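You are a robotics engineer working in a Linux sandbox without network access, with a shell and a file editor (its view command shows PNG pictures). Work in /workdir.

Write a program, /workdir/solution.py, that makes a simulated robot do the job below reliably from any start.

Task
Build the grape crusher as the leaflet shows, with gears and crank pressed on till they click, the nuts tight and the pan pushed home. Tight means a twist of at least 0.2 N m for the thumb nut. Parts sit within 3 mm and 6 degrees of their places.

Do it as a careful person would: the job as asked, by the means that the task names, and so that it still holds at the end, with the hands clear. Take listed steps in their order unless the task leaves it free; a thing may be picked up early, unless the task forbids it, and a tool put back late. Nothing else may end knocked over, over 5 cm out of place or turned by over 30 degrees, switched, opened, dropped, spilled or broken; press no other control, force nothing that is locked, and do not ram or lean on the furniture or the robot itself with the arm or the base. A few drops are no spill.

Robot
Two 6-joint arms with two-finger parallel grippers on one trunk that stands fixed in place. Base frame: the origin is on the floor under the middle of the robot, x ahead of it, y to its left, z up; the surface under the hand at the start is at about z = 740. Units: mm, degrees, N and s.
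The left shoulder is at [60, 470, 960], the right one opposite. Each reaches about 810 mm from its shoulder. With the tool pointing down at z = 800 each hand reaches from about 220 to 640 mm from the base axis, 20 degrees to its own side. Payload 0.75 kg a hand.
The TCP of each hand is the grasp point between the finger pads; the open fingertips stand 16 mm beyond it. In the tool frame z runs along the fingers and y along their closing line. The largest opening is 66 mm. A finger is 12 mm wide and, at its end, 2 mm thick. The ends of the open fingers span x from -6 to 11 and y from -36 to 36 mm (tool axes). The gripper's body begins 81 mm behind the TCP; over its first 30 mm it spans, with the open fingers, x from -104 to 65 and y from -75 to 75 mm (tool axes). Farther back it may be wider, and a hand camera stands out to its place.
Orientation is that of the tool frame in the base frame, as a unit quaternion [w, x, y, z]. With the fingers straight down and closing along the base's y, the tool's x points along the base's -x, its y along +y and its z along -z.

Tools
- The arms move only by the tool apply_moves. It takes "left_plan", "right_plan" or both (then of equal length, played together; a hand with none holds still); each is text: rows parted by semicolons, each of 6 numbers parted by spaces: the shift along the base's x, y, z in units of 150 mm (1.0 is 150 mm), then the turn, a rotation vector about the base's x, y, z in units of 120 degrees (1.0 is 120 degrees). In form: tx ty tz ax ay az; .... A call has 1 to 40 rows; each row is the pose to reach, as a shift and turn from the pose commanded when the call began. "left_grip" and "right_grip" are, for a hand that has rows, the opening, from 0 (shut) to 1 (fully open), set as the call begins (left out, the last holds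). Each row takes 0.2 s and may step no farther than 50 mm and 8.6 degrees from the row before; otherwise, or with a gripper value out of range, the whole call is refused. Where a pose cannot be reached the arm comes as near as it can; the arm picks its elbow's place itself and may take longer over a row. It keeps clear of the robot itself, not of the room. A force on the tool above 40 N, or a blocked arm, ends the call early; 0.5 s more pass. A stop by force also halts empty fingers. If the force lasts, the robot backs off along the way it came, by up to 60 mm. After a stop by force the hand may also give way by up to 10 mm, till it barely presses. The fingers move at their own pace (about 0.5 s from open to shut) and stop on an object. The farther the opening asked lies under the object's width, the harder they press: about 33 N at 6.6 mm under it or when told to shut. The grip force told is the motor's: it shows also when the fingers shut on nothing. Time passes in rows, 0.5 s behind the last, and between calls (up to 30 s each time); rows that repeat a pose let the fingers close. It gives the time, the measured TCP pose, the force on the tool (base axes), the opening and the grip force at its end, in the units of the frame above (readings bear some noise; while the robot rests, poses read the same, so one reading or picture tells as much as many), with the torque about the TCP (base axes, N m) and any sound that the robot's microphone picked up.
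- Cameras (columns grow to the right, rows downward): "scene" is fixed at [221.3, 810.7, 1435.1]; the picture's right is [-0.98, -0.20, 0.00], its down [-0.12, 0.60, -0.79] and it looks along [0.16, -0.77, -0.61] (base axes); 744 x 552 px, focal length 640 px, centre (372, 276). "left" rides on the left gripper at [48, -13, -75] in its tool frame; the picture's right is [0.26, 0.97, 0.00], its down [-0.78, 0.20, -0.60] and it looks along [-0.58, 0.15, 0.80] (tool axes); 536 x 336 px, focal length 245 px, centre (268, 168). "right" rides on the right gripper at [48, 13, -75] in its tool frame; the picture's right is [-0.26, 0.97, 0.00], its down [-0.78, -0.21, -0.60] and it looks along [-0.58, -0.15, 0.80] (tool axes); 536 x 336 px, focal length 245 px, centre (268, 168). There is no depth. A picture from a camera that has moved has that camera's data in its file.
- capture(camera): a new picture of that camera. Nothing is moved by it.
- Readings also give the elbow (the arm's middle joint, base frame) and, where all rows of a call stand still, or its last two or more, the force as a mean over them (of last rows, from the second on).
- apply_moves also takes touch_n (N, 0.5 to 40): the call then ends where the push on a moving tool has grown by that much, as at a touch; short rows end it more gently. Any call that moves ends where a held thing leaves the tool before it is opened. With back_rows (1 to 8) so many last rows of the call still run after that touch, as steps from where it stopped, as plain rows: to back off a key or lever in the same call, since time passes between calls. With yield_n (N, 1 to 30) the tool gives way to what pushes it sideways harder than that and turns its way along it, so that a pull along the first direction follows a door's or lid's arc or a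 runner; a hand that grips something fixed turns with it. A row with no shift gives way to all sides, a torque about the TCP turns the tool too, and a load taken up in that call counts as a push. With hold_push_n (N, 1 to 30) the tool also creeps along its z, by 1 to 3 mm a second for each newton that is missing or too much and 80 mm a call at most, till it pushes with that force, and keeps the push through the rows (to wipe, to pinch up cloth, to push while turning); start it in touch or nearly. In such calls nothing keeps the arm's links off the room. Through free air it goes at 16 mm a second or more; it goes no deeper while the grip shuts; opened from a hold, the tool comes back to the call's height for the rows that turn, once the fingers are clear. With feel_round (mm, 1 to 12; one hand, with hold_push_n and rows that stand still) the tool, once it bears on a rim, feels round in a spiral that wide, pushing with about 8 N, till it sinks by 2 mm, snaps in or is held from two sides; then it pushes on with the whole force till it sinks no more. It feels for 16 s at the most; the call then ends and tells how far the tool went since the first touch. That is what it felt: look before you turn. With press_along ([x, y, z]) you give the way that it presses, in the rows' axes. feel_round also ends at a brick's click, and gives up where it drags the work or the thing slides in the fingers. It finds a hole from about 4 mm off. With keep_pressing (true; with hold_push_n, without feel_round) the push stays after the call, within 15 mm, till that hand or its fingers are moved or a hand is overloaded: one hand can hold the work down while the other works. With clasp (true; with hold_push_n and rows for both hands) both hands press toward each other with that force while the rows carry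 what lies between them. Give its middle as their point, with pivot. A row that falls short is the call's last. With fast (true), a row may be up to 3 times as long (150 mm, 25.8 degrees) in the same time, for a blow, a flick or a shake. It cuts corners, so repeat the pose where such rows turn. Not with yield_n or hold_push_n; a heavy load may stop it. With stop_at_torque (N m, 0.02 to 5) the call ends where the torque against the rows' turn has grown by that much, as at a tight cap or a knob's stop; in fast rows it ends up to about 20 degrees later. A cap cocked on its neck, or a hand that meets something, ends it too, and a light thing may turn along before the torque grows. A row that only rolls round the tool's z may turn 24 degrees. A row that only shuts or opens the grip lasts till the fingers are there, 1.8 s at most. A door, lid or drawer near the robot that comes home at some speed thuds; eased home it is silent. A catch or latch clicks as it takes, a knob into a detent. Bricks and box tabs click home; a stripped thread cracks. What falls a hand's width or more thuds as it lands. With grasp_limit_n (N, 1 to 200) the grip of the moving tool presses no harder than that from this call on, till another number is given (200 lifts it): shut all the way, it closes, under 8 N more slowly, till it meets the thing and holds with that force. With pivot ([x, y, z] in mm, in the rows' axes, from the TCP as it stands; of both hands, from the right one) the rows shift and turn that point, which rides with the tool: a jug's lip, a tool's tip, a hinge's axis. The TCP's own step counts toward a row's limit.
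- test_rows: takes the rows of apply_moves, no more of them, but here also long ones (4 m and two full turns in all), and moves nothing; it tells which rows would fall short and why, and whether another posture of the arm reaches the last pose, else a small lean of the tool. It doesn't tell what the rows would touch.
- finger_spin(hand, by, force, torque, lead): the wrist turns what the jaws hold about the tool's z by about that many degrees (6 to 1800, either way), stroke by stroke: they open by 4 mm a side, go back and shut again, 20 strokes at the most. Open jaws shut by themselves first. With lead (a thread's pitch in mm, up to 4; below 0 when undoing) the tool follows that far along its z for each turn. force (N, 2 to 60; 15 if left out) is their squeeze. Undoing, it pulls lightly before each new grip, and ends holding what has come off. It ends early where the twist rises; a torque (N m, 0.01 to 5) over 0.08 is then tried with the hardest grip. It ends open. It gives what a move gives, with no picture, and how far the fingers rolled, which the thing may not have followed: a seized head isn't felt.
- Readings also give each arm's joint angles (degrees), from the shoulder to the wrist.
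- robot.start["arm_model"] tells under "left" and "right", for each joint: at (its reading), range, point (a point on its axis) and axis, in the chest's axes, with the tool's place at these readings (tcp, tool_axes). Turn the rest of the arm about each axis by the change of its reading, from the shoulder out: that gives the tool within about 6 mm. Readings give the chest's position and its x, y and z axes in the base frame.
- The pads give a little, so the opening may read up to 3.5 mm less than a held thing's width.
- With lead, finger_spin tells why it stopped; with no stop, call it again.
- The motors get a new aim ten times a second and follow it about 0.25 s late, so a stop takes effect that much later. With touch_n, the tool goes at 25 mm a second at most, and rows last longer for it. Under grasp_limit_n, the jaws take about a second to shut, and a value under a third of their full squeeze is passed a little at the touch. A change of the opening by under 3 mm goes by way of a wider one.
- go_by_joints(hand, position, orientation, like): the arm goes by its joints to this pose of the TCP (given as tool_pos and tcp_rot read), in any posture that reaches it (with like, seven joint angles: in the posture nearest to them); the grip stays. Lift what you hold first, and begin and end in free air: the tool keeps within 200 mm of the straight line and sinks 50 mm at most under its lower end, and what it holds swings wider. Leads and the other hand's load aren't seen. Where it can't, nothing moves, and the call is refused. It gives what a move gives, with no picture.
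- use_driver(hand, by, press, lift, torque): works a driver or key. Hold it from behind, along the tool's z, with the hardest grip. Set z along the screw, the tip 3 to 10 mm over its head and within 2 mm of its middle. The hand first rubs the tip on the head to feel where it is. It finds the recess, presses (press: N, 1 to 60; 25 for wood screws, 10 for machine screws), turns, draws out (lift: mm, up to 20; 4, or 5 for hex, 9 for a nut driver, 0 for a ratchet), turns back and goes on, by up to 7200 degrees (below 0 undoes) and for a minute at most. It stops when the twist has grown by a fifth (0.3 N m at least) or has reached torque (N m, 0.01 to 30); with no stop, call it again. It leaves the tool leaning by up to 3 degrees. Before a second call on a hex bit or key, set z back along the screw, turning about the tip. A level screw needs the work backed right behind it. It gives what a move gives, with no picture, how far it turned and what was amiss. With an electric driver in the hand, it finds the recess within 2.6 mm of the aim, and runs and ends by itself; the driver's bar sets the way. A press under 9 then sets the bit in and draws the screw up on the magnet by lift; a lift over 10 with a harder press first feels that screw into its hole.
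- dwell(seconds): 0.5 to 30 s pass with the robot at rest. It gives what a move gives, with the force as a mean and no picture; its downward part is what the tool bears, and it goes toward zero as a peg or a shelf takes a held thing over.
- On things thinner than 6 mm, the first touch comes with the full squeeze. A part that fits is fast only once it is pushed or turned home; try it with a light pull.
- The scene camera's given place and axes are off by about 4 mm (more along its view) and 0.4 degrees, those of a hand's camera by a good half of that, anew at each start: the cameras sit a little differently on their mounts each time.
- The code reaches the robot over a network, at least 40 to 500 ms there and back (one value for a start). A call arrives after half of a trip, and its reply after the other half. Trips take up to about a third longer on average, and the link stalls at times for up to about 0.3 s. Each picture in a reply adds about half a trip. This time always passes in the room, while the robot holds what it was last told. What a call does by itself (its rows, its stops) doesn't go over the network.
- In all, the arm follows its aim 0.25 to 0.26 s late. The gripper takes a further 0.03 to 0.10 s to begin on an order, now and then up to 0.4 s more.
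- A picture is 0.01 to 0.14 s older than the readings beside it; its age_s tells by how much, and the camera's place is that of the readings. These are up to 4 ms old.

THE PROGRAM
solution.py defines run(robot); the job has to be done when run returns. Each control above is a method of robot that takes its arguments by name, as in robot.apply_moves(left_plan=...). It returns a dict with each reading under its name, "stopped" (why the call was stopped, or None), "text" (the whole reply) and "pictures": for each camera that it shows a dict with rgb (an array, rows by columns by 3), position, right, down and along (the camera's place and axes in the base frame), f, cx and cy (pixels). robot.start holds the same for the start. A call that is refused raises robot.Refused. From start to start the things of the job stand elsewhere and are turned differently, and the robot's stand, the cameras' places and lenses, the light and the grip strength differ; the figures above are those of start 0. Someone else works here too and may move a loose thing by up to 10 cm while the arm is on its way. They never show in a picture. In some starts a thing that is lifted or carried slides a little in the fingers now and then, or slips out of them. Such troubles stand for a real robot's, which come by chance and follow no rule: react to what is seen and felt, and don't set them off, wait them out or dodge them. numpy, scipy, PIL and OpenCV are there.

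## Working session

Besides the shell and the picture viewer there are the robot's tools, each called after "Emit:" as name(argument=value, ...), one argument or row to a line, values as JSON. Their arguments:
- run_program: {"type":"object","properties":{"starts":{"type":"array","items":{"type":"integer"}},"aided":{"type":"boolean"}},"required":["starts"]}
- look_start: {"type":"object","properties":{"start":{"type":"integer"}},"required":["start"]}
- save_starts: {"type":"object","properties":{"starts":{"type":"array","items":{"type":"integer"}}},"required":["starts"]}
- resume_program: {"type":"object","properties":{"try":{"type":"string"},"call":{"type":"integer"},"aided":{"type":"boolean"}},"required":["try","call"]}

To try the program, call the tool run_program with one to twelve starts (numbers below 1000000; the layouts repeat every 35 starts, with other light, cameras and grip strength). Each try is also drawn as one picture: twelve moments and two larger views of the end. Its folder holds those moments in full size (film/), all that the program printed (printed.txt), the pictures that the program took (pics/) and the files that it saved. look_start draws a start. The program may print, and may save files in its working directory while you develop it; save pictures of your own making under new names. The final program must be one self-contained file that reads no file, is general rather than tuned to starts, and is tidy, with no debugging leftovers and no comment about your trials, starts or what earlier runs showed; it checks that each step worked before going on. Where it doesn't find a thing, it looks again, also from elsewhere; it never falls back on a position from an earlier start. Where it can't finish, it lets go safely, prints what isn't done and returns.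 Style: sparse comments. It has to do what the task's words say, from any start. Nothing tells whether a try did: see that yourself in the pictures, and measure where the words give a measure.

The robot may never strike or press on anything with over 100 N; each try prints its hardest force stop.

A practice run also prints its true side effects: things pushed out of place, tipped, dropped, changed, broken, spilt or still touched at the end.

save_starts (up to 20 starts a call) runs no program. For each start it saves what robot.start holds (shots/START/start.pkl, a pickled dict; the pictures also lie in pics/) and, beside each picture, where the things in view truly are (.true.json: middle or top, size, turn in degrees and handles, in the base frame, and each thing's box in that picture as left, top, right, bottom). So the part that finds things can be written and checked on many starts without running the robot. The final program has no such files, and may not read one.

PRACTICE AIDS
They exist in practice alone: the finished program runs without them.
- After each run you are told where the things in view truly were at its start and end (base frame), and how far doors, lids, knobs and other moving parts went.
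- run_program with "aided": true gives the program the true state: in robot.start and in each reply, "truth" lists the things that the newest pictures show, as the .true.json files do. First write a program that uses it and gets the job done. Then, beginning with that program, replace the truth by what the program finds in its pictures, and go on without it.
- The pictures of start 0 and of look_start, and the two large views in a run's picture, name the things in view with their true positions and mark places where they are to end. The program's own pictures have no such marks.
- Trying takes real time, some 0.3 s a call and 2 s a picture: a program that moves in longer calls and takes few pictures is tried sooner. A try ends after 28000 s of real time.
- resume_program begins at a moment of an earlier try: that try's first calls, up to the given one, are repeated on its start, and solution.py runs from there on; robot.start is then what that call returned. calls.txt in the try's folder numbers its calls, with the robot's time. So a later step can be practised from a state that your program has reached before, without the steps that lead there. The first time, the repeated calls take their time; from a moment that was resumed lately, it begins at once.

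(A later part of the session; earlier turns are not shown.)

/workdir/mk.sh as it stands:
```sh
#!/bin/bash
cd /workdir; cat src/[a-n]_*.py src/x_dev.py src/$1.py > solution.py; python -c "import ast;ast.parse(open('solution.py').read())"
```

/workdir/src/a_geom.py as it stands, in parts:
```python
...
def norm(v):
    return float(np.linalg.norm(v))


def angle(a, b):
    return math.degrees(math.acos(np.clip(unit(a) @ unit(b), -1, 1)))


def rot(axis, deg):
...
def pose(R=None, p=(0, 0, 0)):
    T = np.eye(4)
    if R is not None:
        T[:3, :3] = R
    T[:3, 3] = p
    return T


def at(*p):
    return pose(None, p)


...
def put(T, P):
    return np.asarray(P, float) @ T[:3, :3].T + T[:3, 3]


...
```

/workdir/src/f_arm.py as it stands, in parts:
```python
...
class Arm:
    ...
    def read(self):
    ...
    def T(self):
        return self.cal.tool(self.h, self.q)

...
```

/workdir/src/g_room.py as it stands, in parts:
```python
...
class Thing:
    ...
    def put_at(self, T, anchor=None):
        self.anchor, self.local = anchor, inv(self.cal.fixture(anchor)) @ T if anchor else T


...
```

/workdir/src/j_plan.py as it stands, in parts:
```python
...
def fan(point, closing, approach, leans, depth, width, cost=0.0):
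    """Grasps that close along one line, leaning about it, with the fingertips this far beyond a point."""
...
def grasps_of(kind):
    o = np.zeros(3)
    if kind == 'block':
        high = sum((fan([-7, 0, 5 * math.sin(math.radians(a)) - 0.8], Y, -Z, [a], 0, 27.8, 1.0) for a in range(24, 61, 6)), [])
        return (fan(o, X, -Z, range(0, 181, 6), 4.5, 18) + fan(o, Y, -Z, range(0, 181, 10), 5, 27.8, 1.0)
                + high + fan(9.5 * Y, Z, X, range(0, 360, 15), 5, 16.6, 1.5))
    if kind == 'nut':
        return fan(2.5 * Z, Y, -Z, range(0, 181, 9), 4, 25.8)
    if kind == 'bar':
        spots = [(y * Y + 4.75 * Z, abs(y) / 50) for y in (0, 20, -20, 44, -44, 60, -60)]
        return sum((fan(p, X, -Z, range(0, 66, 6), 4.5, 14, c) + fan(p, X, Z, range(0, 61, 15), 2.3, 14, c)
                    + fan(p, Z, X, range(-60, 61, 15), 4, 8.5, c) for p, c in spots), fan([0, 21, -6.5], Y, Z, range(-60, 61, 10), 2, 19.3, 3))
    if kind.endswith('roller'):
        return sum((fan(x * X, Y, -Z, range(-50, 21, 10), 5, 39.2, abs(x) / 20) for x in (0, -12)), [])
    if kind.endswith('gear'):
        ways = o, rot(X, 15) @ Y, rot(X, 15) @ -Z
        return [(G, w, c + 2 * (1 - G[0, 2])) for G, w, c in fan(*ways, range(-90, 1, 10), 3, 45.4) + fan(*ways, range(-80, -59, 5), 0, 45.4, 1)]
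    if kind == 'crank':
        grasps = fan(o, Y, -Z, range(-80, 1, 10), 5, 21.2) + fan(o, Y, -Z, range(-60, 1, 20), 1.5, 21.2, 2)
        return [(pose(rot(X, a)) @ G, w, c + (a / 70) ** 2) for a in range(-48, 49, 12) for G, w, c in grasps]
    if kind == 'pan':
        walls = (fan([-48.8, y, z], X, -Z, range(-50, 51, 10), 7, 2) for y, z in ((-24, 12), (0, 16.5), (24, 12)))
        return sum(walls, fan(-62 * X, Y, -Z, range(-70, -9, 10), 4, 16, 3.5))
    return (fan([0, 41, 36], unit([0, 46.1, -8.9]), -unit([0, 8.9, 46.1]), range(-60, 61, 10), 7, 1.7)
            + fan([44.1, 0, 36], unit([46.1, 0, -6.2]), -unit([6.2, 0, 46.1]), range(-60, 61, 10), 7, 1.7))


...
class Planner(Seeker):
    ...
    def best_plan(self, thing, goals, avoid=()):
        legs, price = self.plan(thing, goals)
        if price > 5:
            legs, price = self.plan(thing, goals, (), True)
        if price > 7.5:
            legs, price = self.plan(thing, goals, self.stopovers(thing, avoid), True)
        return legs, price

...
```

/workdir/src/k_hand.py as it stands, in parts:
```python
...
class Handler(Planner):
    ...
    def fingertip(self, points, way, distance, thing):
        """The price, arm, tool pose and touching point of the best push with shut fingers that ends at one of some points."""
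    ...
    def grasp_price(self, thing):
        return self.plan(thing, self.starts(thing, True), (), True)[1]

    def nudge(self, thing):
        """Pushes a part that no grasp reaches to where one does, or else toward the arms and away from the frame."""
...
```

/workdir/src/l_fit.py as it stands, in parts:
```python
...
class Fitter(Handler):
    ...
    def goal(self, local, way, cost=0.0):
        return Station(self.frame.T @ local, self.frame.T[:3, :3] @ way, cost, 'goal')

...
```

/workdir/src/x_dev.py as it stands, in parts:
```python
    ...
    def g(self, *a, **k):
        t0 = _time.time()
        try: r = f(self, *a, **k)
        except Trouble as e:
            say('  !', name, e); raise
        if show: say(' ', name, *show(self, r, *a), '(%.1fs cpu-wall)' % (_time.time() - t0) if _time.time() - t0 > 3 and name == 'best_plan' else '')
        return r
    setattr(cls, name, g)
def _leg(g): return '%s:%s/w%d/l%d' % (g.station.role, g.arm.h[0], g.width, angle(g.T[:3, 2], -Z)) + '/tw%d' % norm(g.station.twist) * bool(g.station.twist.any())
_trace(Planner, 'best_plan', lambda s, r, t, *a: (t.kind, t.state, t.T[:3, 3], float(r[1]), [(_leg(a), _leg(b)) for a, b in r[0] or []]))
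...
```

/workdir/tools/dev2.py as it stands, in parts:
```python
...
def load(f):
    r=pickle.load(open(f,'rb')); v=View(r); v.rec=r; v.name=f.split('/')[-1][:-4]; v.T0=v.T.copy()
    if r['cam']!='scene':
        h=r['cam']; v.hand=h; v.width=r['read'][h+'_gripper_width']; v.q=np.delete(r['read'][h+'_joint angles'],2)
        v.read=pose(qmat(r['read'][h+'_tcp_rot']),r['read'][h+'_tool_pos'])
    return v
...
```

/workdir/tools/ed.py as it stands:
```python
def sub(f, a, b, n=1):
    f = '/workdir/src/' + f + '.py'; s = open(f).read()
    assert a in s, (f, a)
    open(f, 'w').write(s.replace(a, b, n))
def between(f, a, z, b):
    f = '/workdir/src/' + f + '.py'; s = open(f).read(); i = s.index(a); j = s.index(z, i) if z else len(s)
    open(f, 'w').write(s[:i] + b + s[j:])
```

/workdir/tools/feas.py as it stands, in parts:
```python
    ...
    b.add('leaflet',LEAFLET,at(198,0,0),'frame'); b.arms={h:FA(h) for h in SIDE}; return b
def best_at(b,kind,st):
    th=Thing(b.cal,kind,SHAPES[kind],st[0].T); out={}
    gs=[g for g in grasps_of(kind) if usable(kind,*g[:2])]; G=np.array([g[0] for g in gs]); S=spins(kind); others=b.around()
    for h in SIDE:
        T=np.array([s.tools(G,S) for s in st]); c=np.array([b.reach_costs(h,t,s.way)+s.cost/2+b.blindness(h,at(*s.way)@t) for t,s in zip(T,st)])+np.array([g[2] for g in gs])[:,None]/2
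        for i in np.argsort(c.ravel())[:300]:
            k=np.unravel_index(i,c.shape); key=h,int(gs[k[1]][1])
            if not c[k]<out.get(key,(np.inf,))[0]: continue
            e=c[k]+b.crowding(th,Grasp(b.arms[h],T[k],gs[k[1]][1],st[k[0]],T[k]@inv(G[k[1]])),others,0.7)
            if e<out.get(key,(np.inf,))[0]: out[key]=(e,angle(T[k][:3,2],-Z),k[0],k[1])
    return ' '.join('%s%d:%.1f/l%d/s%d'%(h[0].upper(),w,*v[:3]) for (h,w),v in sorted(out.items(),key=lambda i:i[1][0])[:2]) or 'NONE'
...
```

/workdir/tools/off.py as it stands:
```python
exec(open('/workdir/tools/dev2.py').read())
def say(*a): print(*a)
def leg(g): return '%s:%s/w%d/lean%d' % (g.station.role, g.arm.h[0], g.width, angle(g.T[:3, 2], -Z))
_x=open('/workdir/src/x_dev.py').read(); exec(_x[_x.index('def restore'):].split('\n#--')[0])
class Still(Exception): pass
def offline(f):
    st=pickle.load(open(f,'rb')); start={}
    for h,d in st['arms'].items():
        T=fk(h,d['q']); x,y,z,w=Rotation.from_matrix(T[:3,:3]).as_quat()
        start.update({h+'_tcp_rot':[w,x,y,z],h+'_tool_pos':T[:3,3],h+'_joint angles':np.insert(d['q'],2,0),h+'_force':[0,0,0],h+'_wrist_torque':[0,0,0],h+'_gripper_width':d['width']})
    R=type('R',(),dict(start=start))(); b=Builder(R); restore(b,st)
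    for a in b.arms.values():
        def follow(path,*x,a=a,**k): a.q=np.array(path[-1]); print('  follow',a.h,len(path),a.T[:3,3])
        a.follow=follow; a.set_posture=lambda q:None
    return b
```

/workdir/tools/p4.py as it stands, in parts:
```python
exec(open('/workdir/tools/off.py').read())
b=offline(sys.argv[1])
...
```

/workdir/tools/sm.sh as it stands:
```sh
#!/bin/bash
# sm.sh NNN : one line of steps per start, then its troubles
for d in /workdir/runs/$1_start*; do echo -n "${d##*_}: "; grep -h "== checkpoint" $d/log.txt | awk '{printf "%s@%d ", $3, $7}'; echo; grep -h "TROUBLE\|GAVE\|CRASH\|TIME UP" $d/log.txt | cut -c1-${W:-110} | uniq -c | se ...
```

```bash
cd /workdir && tools/sm.sh 037; cat > /tmp/d27.py <<'E'
exec(open('/workdir/tools/off.py').read())
def leg(g): return '%s:%s/w%d/l%d' % (g.station.role, g.arm.h[0], g.width, angle(g.T[:3, 2], -Z)) + '/tw%d' % norm(g.station.twist) * bool(g.station.twist.any())
def show(b,t,goals):
    t0=time.time(); legs,p=b.best_plan(t,goals); print(' ',t.kind,t.T[:3,3],t.T[2,:3],round(p,2),[(leg(a),leg(c)) for a,c in legs or []],'%.1fs'%(time.time()-t0))
def bgoals(b,x,y): return [b.goal(at(x, y, z), (131 - z) * Z, cost) for z, cost in ((98, 0), (107, 3), (113, 6), (117.8, 10))]
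def last(d): return max(glob.glob('/workdir/runs/%s/ck_*.pkl'%d),key=os.path.getmtime)
for d in ('037_start41','037_start46'):
    f=last(d); print(f); b=offline(f)
    for t in b.things:
        if t.kind=='block' and t.state!='built': show(b,t,bgoals(b,*((-50,-21) if d=='037_start41' else (50,21))))
f=last('037_start47'); print(f); b=offline(f)
for t in b.things:
    if t.kind=='bar' and t.state!='built': show(b,t,[b.goal(pose(rot(Y, -r), [-50, 0, 121]), 28 * Z, r / 2) for r in (0, 4, 8)])
for d in ('037_start63','037_start67'):
    b=offline('/workdir/runs/%s/ck_stock.pkl'%d); pan=[t for t in b.things if t.kind=='pan'][0]; pan.put_at(b.frame.T@at(-60,0,31),'frame')
    F=b.frame.T; r=b.fingertip(put(F,[[-79.6,0,31]]),F[:3,0],54,pan); print(d,F[:3,3],r[0],r[1].h if len(r)>1 else '', r[2][:3,2] if len(r)>1 else '')
E
python /tmp/d27.py
```

```text
start35: stock@78 pan@224 block1@267 block2@369 block3@419 block4@503 short@537 long@577 bar1@671 bar2@748 yellow@800 red@872 hopper@925 nut4@1242 crank@1297 lastcheck@1311 
    1 TROUBLE bar1 a bar has moved
    1 TROUBLE bar1 a bar was not where it had been seen
start36: stock@92 pan@263 block1@312 block2@345 block3@469 block4@551 short@580 long@609 bar1@692 bar2@735 yellow@782 red@836 hopper@941 
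    1 TROUBLE pan a block was not where it had been seen
    1 TROUBLE nut1 a pose is out of reach
    1 TROUBLE nut1 a nut does not get tight
    1 TIME UP
start37: stock@136 pan@239 block1@309 block2@356 block3@401 block4@433 short@469 long@503 bar1@549 bar2@594 yellow@625 red@664 hopper@705 nut3@1101 crank@1144 lastcheck@1183 
    1 TROUBLE lastcheck the pan stands out
start39: stock@108 pan@259 
    2 TROUBLE block1 a block does not go in
    1 TROUBLE block1 a block did not come away
    1 TROUBLE block1 not found: block
    2 TROUBLE block1 no hand can look at a place
    1 GAVE UP block1
start40: stock@70 pan@185 block1@241 block2@363 block3@421 block4@560 short@606 long@637 bar1@707 bar2@823 yellow@1006 red@1047 hopper@1099 nut1@1657 crank@1706 lastcheck@1720 
    1 TROUBLE yellow a yellow gear does not go in
start41: stock@84 pan@431 block1@475 block2@522 block3@641 
    1 TROUBLE pan the left arm was stopped on its way: stopped in row 1 (left hand): the held thing left the tool; t
    1 TROUBLE pan a pan has gone astray
    1 TROUBLE block3 no hand can look at a place
    6 TROUBLE block4 no hand can look at a place
    1 GAVE UP block4
start42: stock@136 pan@345 block1@412 block2@468 block3@571 block4@672 short@721 long@762 bar1@846 bar2@930 yellow@988 red@1039 hopper@1097 nut1@1680 crank@1752 lastcheck@1767 
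start46: stock@82 pan@283 
    1 TROUBLE pan a pan has moved
    1 TROUBLE pan a pan was not where it had been seen
    1 TROUBLE block1 not found: block
    3 TROUBLE block1 no hand can look at a place
    1 TROUBLE block1 not found: block
    1 TROUBLE block1 no hand can look at a place
    1 GAVE UP block1
start47: stock@84 pan@208 block1@262 block2@362 block3@406 block4@451 short@491 long@522 bar1@573 
    1 TROUBLE bar1 no hand reaches a bar
    6 TROUBLE bar2 no hand reaches a bar
    1 GAVE UP bar2
start48: stock@254 pan@346 block1@466 block2@568 block3@641 
    1 TROUBLE block1 no hand can look at a place
    6 TROUBLE block4 no hand can look at a place
    1 GAVE UP block4
start63: stock@84 
    2 TROUBLE pan the left arm was stopped on its way: out of reach
    1 TROUBLE pan a pan did not come away
    2 TROUBLE pan the left arm was stopped on its way: out of reach
    1 TROUBLE pan a pan has moved
    1 GAVE UP pan
start67: stock@80 
    2 CRASH pan Traceback (most recent call last):
    1 TROUBLE pan a pan did not come away
    2 TROUBLE pan the left arm was stopped on its way: out of reach
    1 CRASH pan Traceback (most recent call last):
    1 GAVE UP pan
    1 CRASH withdraw Traceback (most recent call last):
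    1 TROUBLE withdraw the left arm was stopped on its way: out of reach
/workdir/runs/037_start41/ck_block3.pkl
  block [629.45  -4.72 748.11] [-0.01  0.01  1.  ] inf [] 0.6s
/workdir/runs/037_start46/ck_pan.pkl
  block [475.47  83.33 748.23] [ 0.05 -0.05  1.  ] inf [] 18.8s
  block [420.3  111.52 748.58] [ 0.07 -0.04  1.  ] inf [] 16.0s
  block [365.88 329.02 749.41] [-0.09  0.06 -0.99] inf [] 8.1s
  block [ 401.12 -509.59  748.63] [ 0. -0.  1.] inf [] 10.2s
/workdir/runs/037_start47/ck_bar1.pkl
  bar [ 701.96 -227.4   748.72] [ 0.04 -0.   -1.  ] 11.64 [('start:r/w19/l32', 'air:r/w19/l90'), ('air:l/w14/l78', 'goal:l/w14/l11')] 2.6s
037_start63 [478.71  55.67 740.  ] 1.7722891933167582 left [ 0.64  0.   -0.77]
037_start67 [520.25   5.84 740.  ] 1.3549703481530577 left [ 0.77  0.   -0.64]
```

```bash
cd /workdir && cat > /tmp/d28.py <<'E'
exec(open('/workdir/tools/off.py').read())
_f=open('/workdir/tools/feas.py').read(); exec(_f[_f.index('def best_at'):])
def bgoals(b,x,y): return [b.goal(at(x, y, z), (131 - z) * Z, cost) for z, cost in ((98, 0), (107, 3), (113, 6), (117.8, 10))]
b=offline('/workdir/runs/037_start46/ck_pan.pkl'); print(b.frame.T, b.cal.x[:44].round(2))
for p in ((50,21),(50,-21)): print(best_at(b,'block',bgoals(b,*p)))
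b=offline('/workdir/runs/037_start41/ck_block3.pkl'); print(b.frame.T[:3,3])
for t in b.things: print(t.kind,t.state,t.T[:3,3])
t=[t for t in b.things if t.kind=='block' and t.state!='built'][0]
print(b.grasp_price(t))
for a in b.arms.values(): a.settle=lambda *x,**k:None
b.nudge(t)
E
python /tmp/d28.py; grep -n "block" runs/037_start41/log.txt | grep -v "hold\|found\|peck" | head -20 | cut -c1-200; cat src/c_kin.py
```

```text
[[  1.    -0.     0.   580.88]
 [  0.     1.     0.   -48.96]
 [  0.     0.     1.   740.  ]
 [  0.     0.     0.     1.  ]] [-0.2   0.17 -0.04 -0.17 -0.86  3.99  0.08  0.25 -0.56 -0.15  0.09 -0.2   0.   -0.78  0.05 -0.81 -0.14 -0.08 -0.04 -2.29  1.78 -2.67 -0.18  0.53 -0.09  0.77 -1.38  0.14
 -0.35 -0.37 -0.09  0.02 -0.03  0.09 -0.   -2.87 -1.5   1.28 -0.01 -0.03 -0.02  0.    1.23  6.82]
R27:11.3/l59/s3
R27:9.2/l48/s3
[529.32 -98.   740.  ]
frame fixed [529.32 -98.   740.  ]
leaflet fixed [705.77 -91.84 739.91]
roller board fixed [ 462.27 -293.36  740.  ]
hopper board fixed [449.89 107.02 740.  ]
short roller loose [ 462.27 -293.36  776.  ]
long roller loose [ 462.65 -363.36  776.  ]
yellow gear loose [ 505.51 -429.23  795.3 ]
red gear loose [ 505.86 -493.23  795.3 ]
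crank loose [462.46 107.92 820.5 ]
hopper loose [574.22 335.11 751.25]
bar loose [ 696.06 -341.67  749.35]
bar loose [ 704.12 -400.45  748.38]
nut loose [ 297.57 -301.49  746.57]
block built [478.93 -77.77 836.27]
nut loose [ 307.8  -354.69  746.4 ]
block built [ 579.24 -119.1   836.34]
nut loose [ 638.15 -457.84  758.73]
block built [579.61 -77.09 837.19]
nut loose [ 402.17 -534.58  752.13]
block loose [629.45  -4.72 748.11]
pan built [524.6  -97.34 772.39]
inf
55:  inspect ('block',) [ 399.82 -104.58  747.61] -> block [ 399.91 -104.85  746.83] [-0.    0.01  1.  ] 0.63 0.81 clue 1.00 
56:  best_plan block loose [ 399.91 -104.85  746.83] 1.35 [('start:r/w27/l30', 'table:r/w27/l29')] 
59:  close_on block width 26.60 of 27.80 miss [-0.9   0.47 -0.99] 
61:  best_plan block held [ 399.5  -104.96  748.54] 0.24 [('start:r/w27/l29', 'table:r/w27/l29')] 
189:  best_plan block loose [390.02   2.47 747.6 ] 3.07 [('start:r/w18/l42', 'goal:r/w18/l42')] 
192:  close_on block width 17.20 of 18 miss [-0.65  0.04 -0.85] 
194:  best_plan block held [390.03   2.45 748.06] 1.06 [('start:r/w18/l41', 'goal:r/w18/l42')] 
203:== checkpoint block1 call 222 t 475.30
208:  inspect ('block',) [312.29 118.55 746.82] -> block [312.48 118.85 748.42] [ 0.01 -0.    1.  ] 0.68 0.83 clue 1.00 
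209:  best_plan block loose [312.48 118.85 748.42] 5.02 [('start:r/w18/l30/tw12', 'goal:r/w18/l29')] 
212:  close_on block width 17.30 of 18 miss [ 0.63 -0.65 -0.73] 
214:  best_plan block held [312.98 118.86 748.48] 1.97 [('start:r/w18/l30', 'goal:r/w18/l30')] 
223:== checkpoint block2 call 251 t 522.70
228:  inspect ('block',) [630.26  19.83 747.31] -> block [629.45  20.28 748.11] [-0.01  0.01  1.  ] 0.69 0.84 clue 1.00 
229:  best_plan block loose [629.45  20.28 748.11] inf [] 
232:TROUBLE block3 no hand can look at a place
239:  inspect ('block',) [599.06 141.08 759.33] -> block [598.81 142.12 759.8 ] [ 0.01 -0.01  1.  ] 0.72 0.83 clue 1.00 
240:  best_plan block loose [598.81 142.12 759.8 ] 6.78 [('start:l/w18/l36/tw12', 'goal:l/w18/l36')] 
243:  close_on block width 17.40 of 18 miss [1.38 0.29 0.41] 
246:  best_plan block held [599.62 141.68 760.24] 5.09 [('start:l/w18/l33', 'table:l/w18/l34'), ('table:r/w18/l5', 'goal:r/w18/l5')] 


# ---------------------------------------------------------------- the arms' geometry

SIDE = {'left': -1, 'right': 1}
RANGE = np.array([[-100, -90, 24, -145, 10, -168], [110, 68, 168, 145, 119, 168.0]])
DOWN = np.diag([-1.0, 1.0, -1.0])
STIFFNESS = np.array([1.15, 3.5, 2.8, 1.1, 1.2, 0.38])  # N m a degree
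TIP = np.array([2.5, 0, 16.0])
UPPER, FORE, HAND = np.array([59.6, 0, 299.9]), 300.0, 199.7


def shoulder(h):
    return np.array([60, -470 * SIDE[h], 960.0])


def chain(h, q):
    """The tool's pose, and each joint's axis and a point on it."""
    s = SIDE[h]
    A = rot(Z, s * q[0]) @ rot(Y, q[1])
    B = A @ rot(Y, q[2])
    C = B @ rot(Z, s * q[3])
    R = C @ rot(Y, q[4]) @ rot(Z, s * q[5])
    base = shoulder(h)
    elbow = base + A @ UPPER
    wrist = elbow + B[:, 2] * FORE
    axes = np.array([s * Z, A[:, 1], A[:, 1], s * B[:, 2], C[:, 1], s * R[:, 2]])
    return pose(R, wrist + R[:, 2] * HAND), axes, np.array([base, base, elbow, wrist, wrist, wrist])


def fk(h, q):
    return chain(h, q)[0]


def jacobian(h, q):
    T, axes, points = chain(h, q)
    return np.hstack([axes, np.cross(axes, T[:3, 3] - points) * math.pi / 180]).T


def ik(h, T):
    """The joint angles for the poses T with the elbow up and the wrist unflipped; NaN where they are out of reach."""
    s, R = SIDE[h], T[..., :3, :3]
    x, y, z = np.moveaxis(T[..., :3, 3] - R[..., 2] * HAND - shoulder(h), -1, 0)
    upper, kink = norm(UPPER), math.atan2(UPPER[0], UPPER[2])
    d = np.sqrt(x * x + y * y + z * z)
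    d = np.where((d > 130) & (d < upper + FORE - 0.3), d, np.nan)
    q0 = np.arctan2(y, x)
    q1 = np.arctan2(np.hypot(x, y), z) - np.arccos((upper ** 2 + d * d - FORE ** 2) / (2 * upper * d)) - kink
    q2 = math.pi + kink - np.arccos((upper ** 2 + FORE ** 2 - d * d) / (2 * upper * FORE))
    c0, s0, c, n = (f(a)[..., None] for a in (q0, q1 + q2) for f in (np.cos, np.sin))
    out, side = c0 * R[..., 0, :] + s0 * R[..., 1, :], c0 * R[..., 1, :] - s0 * R[..., 0, :]
    up, along = c * out - n * R[..., 2, :], n * out + c * R[..., 2, :]
    q3, q4, q5 = np.arctan2(side[..., 2], up[..., 2]), np.arccos(np.clip(along[..., 2], -1, 1)), np.arctan2(along[..., 1], -along[..., 0])
    return np.degrees(np.stack([s * q0, q1, q2, s * q3, q4, s * q5], -1))


def within_reach(h, T):
    """The pose T, drawn toward the shoulder if the arm would have to stretch for it."""
    out = T[:3, 3] - T[:3, 2] * HAND - shoulder(h)
    return shifted(T, -unit(out) * max(norm(out) - 599, 0))


def strain(q):
    """How awkward a posture is: 0 well inside the joints' working range, infinite outside it."""
    room = np.minimum(q - RANGE[0], RANGE[1] - q)
    cost = np.maximum(1 - room / [20, 15, 25, 60, 20, 25], 0) ** 2 @ [1, 1, 2, 1, 1, 1]
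    return np.where((room > 0).all(-1), cost, np.inf)


def leverage(h, q):
    """Each joint's share of the arm's weight, about 1 with the arm stretched out level."""
    T, axes, points = chain(h, q)
    masses = [(1, (points[1] + points[2]) / 2, 0.8), (2, (points[2] + points[3]) / 2, 0.9), (4, T[:3, 3] - T[:3, 2] * 120, 0.9)]
    torque = np.zeros(6)
    for last, p, m in masses:
        torque[:last + 1] += m * (np.cross(p - points, -Z) * axes).sum(1)[:last + 1]
    return torque / [1, 1200, 500, 72, 72, 1]Traceback (most recent call last):
  File "/tmp/d28.py", line 11, in <module>
    b.nudge(t)
    ~~~~~~~^^^
  File "/workdir/src/k_hand.py", line 198, in nudge
    raise Trouble('no hand reaches a %s' % thing.kind)
Trouble: no hand reaches a block
```

```bash
cd /workdir && ls shots | tr '\n' ' '; ls shots/6 shots/6/pics; python - <<'E'
import json,glob,numpy as np
for s in range(35):
    fs=glob.glob('/workdir/shots/%d/pics/*scene*.true.json'%s)
    if not fs: continue
    d=json.load(open(fs[0])); T=d if isinstance(d,list) else d.get('things',d)
    fr=[t for t in T if 'frame' in t['name']][0]['centre']
    out=[]
    for t in T:
        c=np.array(t['centre']); r=min(np.linalg.norm(c-[60,470,960]),np.linalg.norm(c-[60,-470,960]))
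        if r>690 and not any(k in t['name'] for k in ('leaflet','frame','board')): out.append('%s(%d,%d) r%d'%(t['name'][:14],c[0],c[1],r))
    print(s,'frame',int(fr[0]+13),int(fr[1]),len(T),out)
E
```

```text
0 1 10 11 12 13 14 15 16 17 18 19 2 20 21 22 23 24 25 26 27 28 29 3 30 31 32 33 34 4 5 6 7 8 9 shots/6:
pics
start.pkl

shots/6/pics:
000_left.json
000_left.png
000_left.true.json
000_right.json
000_right.png
000_right.true.json
000_scene.json
000_scene.png
000_scene.true.jsonTraceback (most recent call last):
  File "<stdin>", line 6, in <module>
IndexError: list index out of range
```

```bash
cd /workdir && python - <<'E'
import json,glob,numpy as np
d=json.load(open('/workdir/shots/6/pics/000_scene.true.json')); print(type(d), str(d)[:600])
for s in range(35):
    T={}
    for f in glob.glob('/workdir/shots/%d/pics/*.true.json'%s):
        d=json.load(open(f))
        for t in (d if isinstance(d,list) else d.get('things',[])): T[t['name'],tuple(t['centre'])]=t
    T=list(T.values())
    fr=[t for t in T if 'frame' in t['name']]
    out=[]
    for t in T:
        c=np.array(t['centre']); r=min(np.linalg.norm(c-[60,470,960]),np.linalg.norm(c-[60,-470,960]))
        if r>690 and not any(k in t['name'] for k in ('leaflet','frame','board')): out.append('%s(%d,%d) r%d'%(t['name'][:14],c[0],c[1],r))
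    print(s,'frame',fr and (int(fr[0]['centre'][0]+13),int(fr[0]['centre'][1])),len(T),out)
E
```

```text
<class 'dict'> {'time_s': 0.0, 'things': [{'name': 'mash pan', 'centre': [373.0, 262.0, 773.0], 'size': [89.0, 124.0, 44.0], 'yaw': -66.0, 'tilt': 0, 'foot_top_z': [751.0, 795.0], 'box': [246, 172, 302, 228]}, {'name': 'bearing block', 'centre': [399.0, -106.0, 748.0], 'size': [28.0, 18.0, 17.0], 'yaw': -114.0, 'tilt': 0, 'foot_top_z': [740.0, 757.0]}, {'name': 'bearing block', 'centre': [313.0, 117.0, 748.0], 'size': [28.0, 18.0, 17.0], 'yaw': 6.0, 'tilt': 0, 'foot_top_z': [740.0, 757.0], 'box': [280, 261, 295, 276]}, {'name': 'bearing block', 'centre': [600.0, 138.0, 759.0], 'size': [28.0, 18.0, 17.0], 'ya
0 frame [] 16 ['bearing block(623,59) r728']
1 frame [] 16 []
2 frame [] 16 []
3 frame [] 16 []
4 frame [] 16 ['thumb nut(699,-312) r691']
5 frame [] 16 []
6 frame [] 16 ['bearing block(629,17) r757']
7 frame [] 16 []
8 frame [] 16 ['bearing block(672,127) r732', 'clamp bar(692,-292) r690', 'thumb nut(713,-256) r719']
9 frame [] 16 ['clamp bar(649,-172) r692', 'thumb nut(697,-256) r704']
10 frame [] 16 ['bearing block(666,107) r737']
11 frame [] 16 ['clamp bar(721,-392) r698']
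12 frame [] 16 ['clamp bar(697,-229) r713']
13 frame [] 16 ['bearing block(621,41) r737']
14 frame [] 16 []
15 frame [] 16 ['clamp bar(755,-416) r728']
16 frame [] 16 ['bearing block(646,111) r719', 'thumb nut(710,-200) r735']
17 frame [] 16 []
18 frame [] 16 []
19 frame [] 16 []
20 frame [] 16 []
21 frame [] 16 ['bearing block(674,157) r721']
22 frame [] 16 []
23 frame [] 16 ['bearing block(660,113) r729']
24 frame [] 16 ['clamp bar(687,-198) r714']
25 frame [] 16 []
26 frame [] 16 []
27 frame [] 16 ['clamp bar(676,-173) r713']
28 frame [] 16 []
29 frame [] 16 []
30 frame [] 16 ['bearing block(624,43) r738']
31 frame [] 16 ['bearing block(620,87) r710']
32 frame [] 16 []
33 frame [] 16 []
34 frame [] 16 []
```

```bash
cd /workdir && python - <<'E'
exec(open('/workdir/tools/ed.py').read())
sub('j_plan',"""        high = sum((fan([-7, 0, 5 * math.sin(math.radians(a)) - 0.8], Y, -Z, [a], 0, 27.8, 1.0) for a in range(24, 61, 6)), [])
""","""        high = sum((fan([x, 0, 5 * math.sin(math.radians(a)) - 0.8], Y, -Z, [a], 0, 27.8, c) for a in range(24, 61, 6) for x, c in ((-7, 1), (-3.5, 1.6))), [])
""")
E
cat > /tmp/d28.py <<'E'
exec(open('/workdir/tools/off.py').read())
_f=open('/workdir/tools/feas.py').read(); exec(_f[_f.index('def best_at'):])
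def leg(g): return '%s:%s/w%d/l%d' % (g.station.role, g.arm.h[0], g.width, angle(g.T[:3, 2], -Z)) + '/tw%d' % norm(g.station.twist) * bool(g.station.twist.any())
def show(b,t,goals):
    t0=time.time(); legs,p=b.best_plan(t,goals); print(' ',t.kind,t.T[:3,3],t.T[2,:3],round(p,2),[(leg(a),leg(c)) for a,c in legs or []],'%.1fs'%(time.time()-t0))
def bgoals(b,x,y): return [b.goal(at(x, y, z), (131 - z) * Z, cost) for z, cost in ((98, 0), (107, 3), (113, 6), (117.8, 10))]
b=offline('/workdir/runs/037_start41/ck_block3.pkl'); print(b.frame.T[:3,3])
t=[t for t in b.things if t.kind=='block' and t.state!='built'][0]; t.local[1,3]=20.28; print(t.T)
print(b.grasp_price(t)); show(b,t,bgoals(b,-50,-21))
b=offline('/workdir/runs/037_start46/ck_pan.pkl')
for t in b.things:
    if t.kind=='block' and t.state!='built': show(b,t,bgoals(b,50,21))
E
python /tmp/d28.py
```

```text
[529.32 -98.   740.  ]
[[ -0.76  -0.65  -0.   629.45]
 [  0.65  -0.76   0.01  20.28]
 [ -0.01   0.01   1.   748.11]
 [  0.     0.     0.     1.  ]]
16.583415985107422
  block [629.45  20.28 748.11] [-0.01  0.01  1.  ] 16.56 [('start:l/w27/l54/tw12', 'table:l/w27/l54'), ('table:r/w18/l0', 'goal:r/w18/l0')] 1.0s
  block [475.47  83.33 748.23] [ 0.05 -0.05  1.  ] 26.97 [('start:l/w18/l4', 'table:l/w18/l0'), ('table:l/w27/l48', 'table:l/w27/l42'), ('table:r/w27/l30', 'goal:r/w27/l59')] 18.3s
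  block [420.3  111.52 748.58] [ 0.07 -0.04  1.  ] 26.45 [('start:l/w18/l4', 'table:l/w18/l0'), ('table:l/w27/l48', 'table:l/w27/l42'), ('table:r/w27/l30', 'goal:r/w27/l59')] 14.0s
  block [365.88 329.02 749.41] [-0.09  0.06 -0.99] 27.8 [('start:l/w27/l34/tw24', 'table:l/w27/l49'), ('table:r/w27/l30', 'goal:r/w27/l59')] 6.5s
  block [ 401.12 -509.59  748.63] [ 0. -0.  1.] 24.11 [('start:r/w27/l42', 'table:r/w27/l48'), ('table:r/w27/l30', 'goal:r/w27/l59')] 9.4s
```

```bash
cd /workdir && ./mk.sh t8; echo "ONE_NUT=True; LIMIT=1700; TRIES=6" >> solution.py
```

```text
(no output)
```

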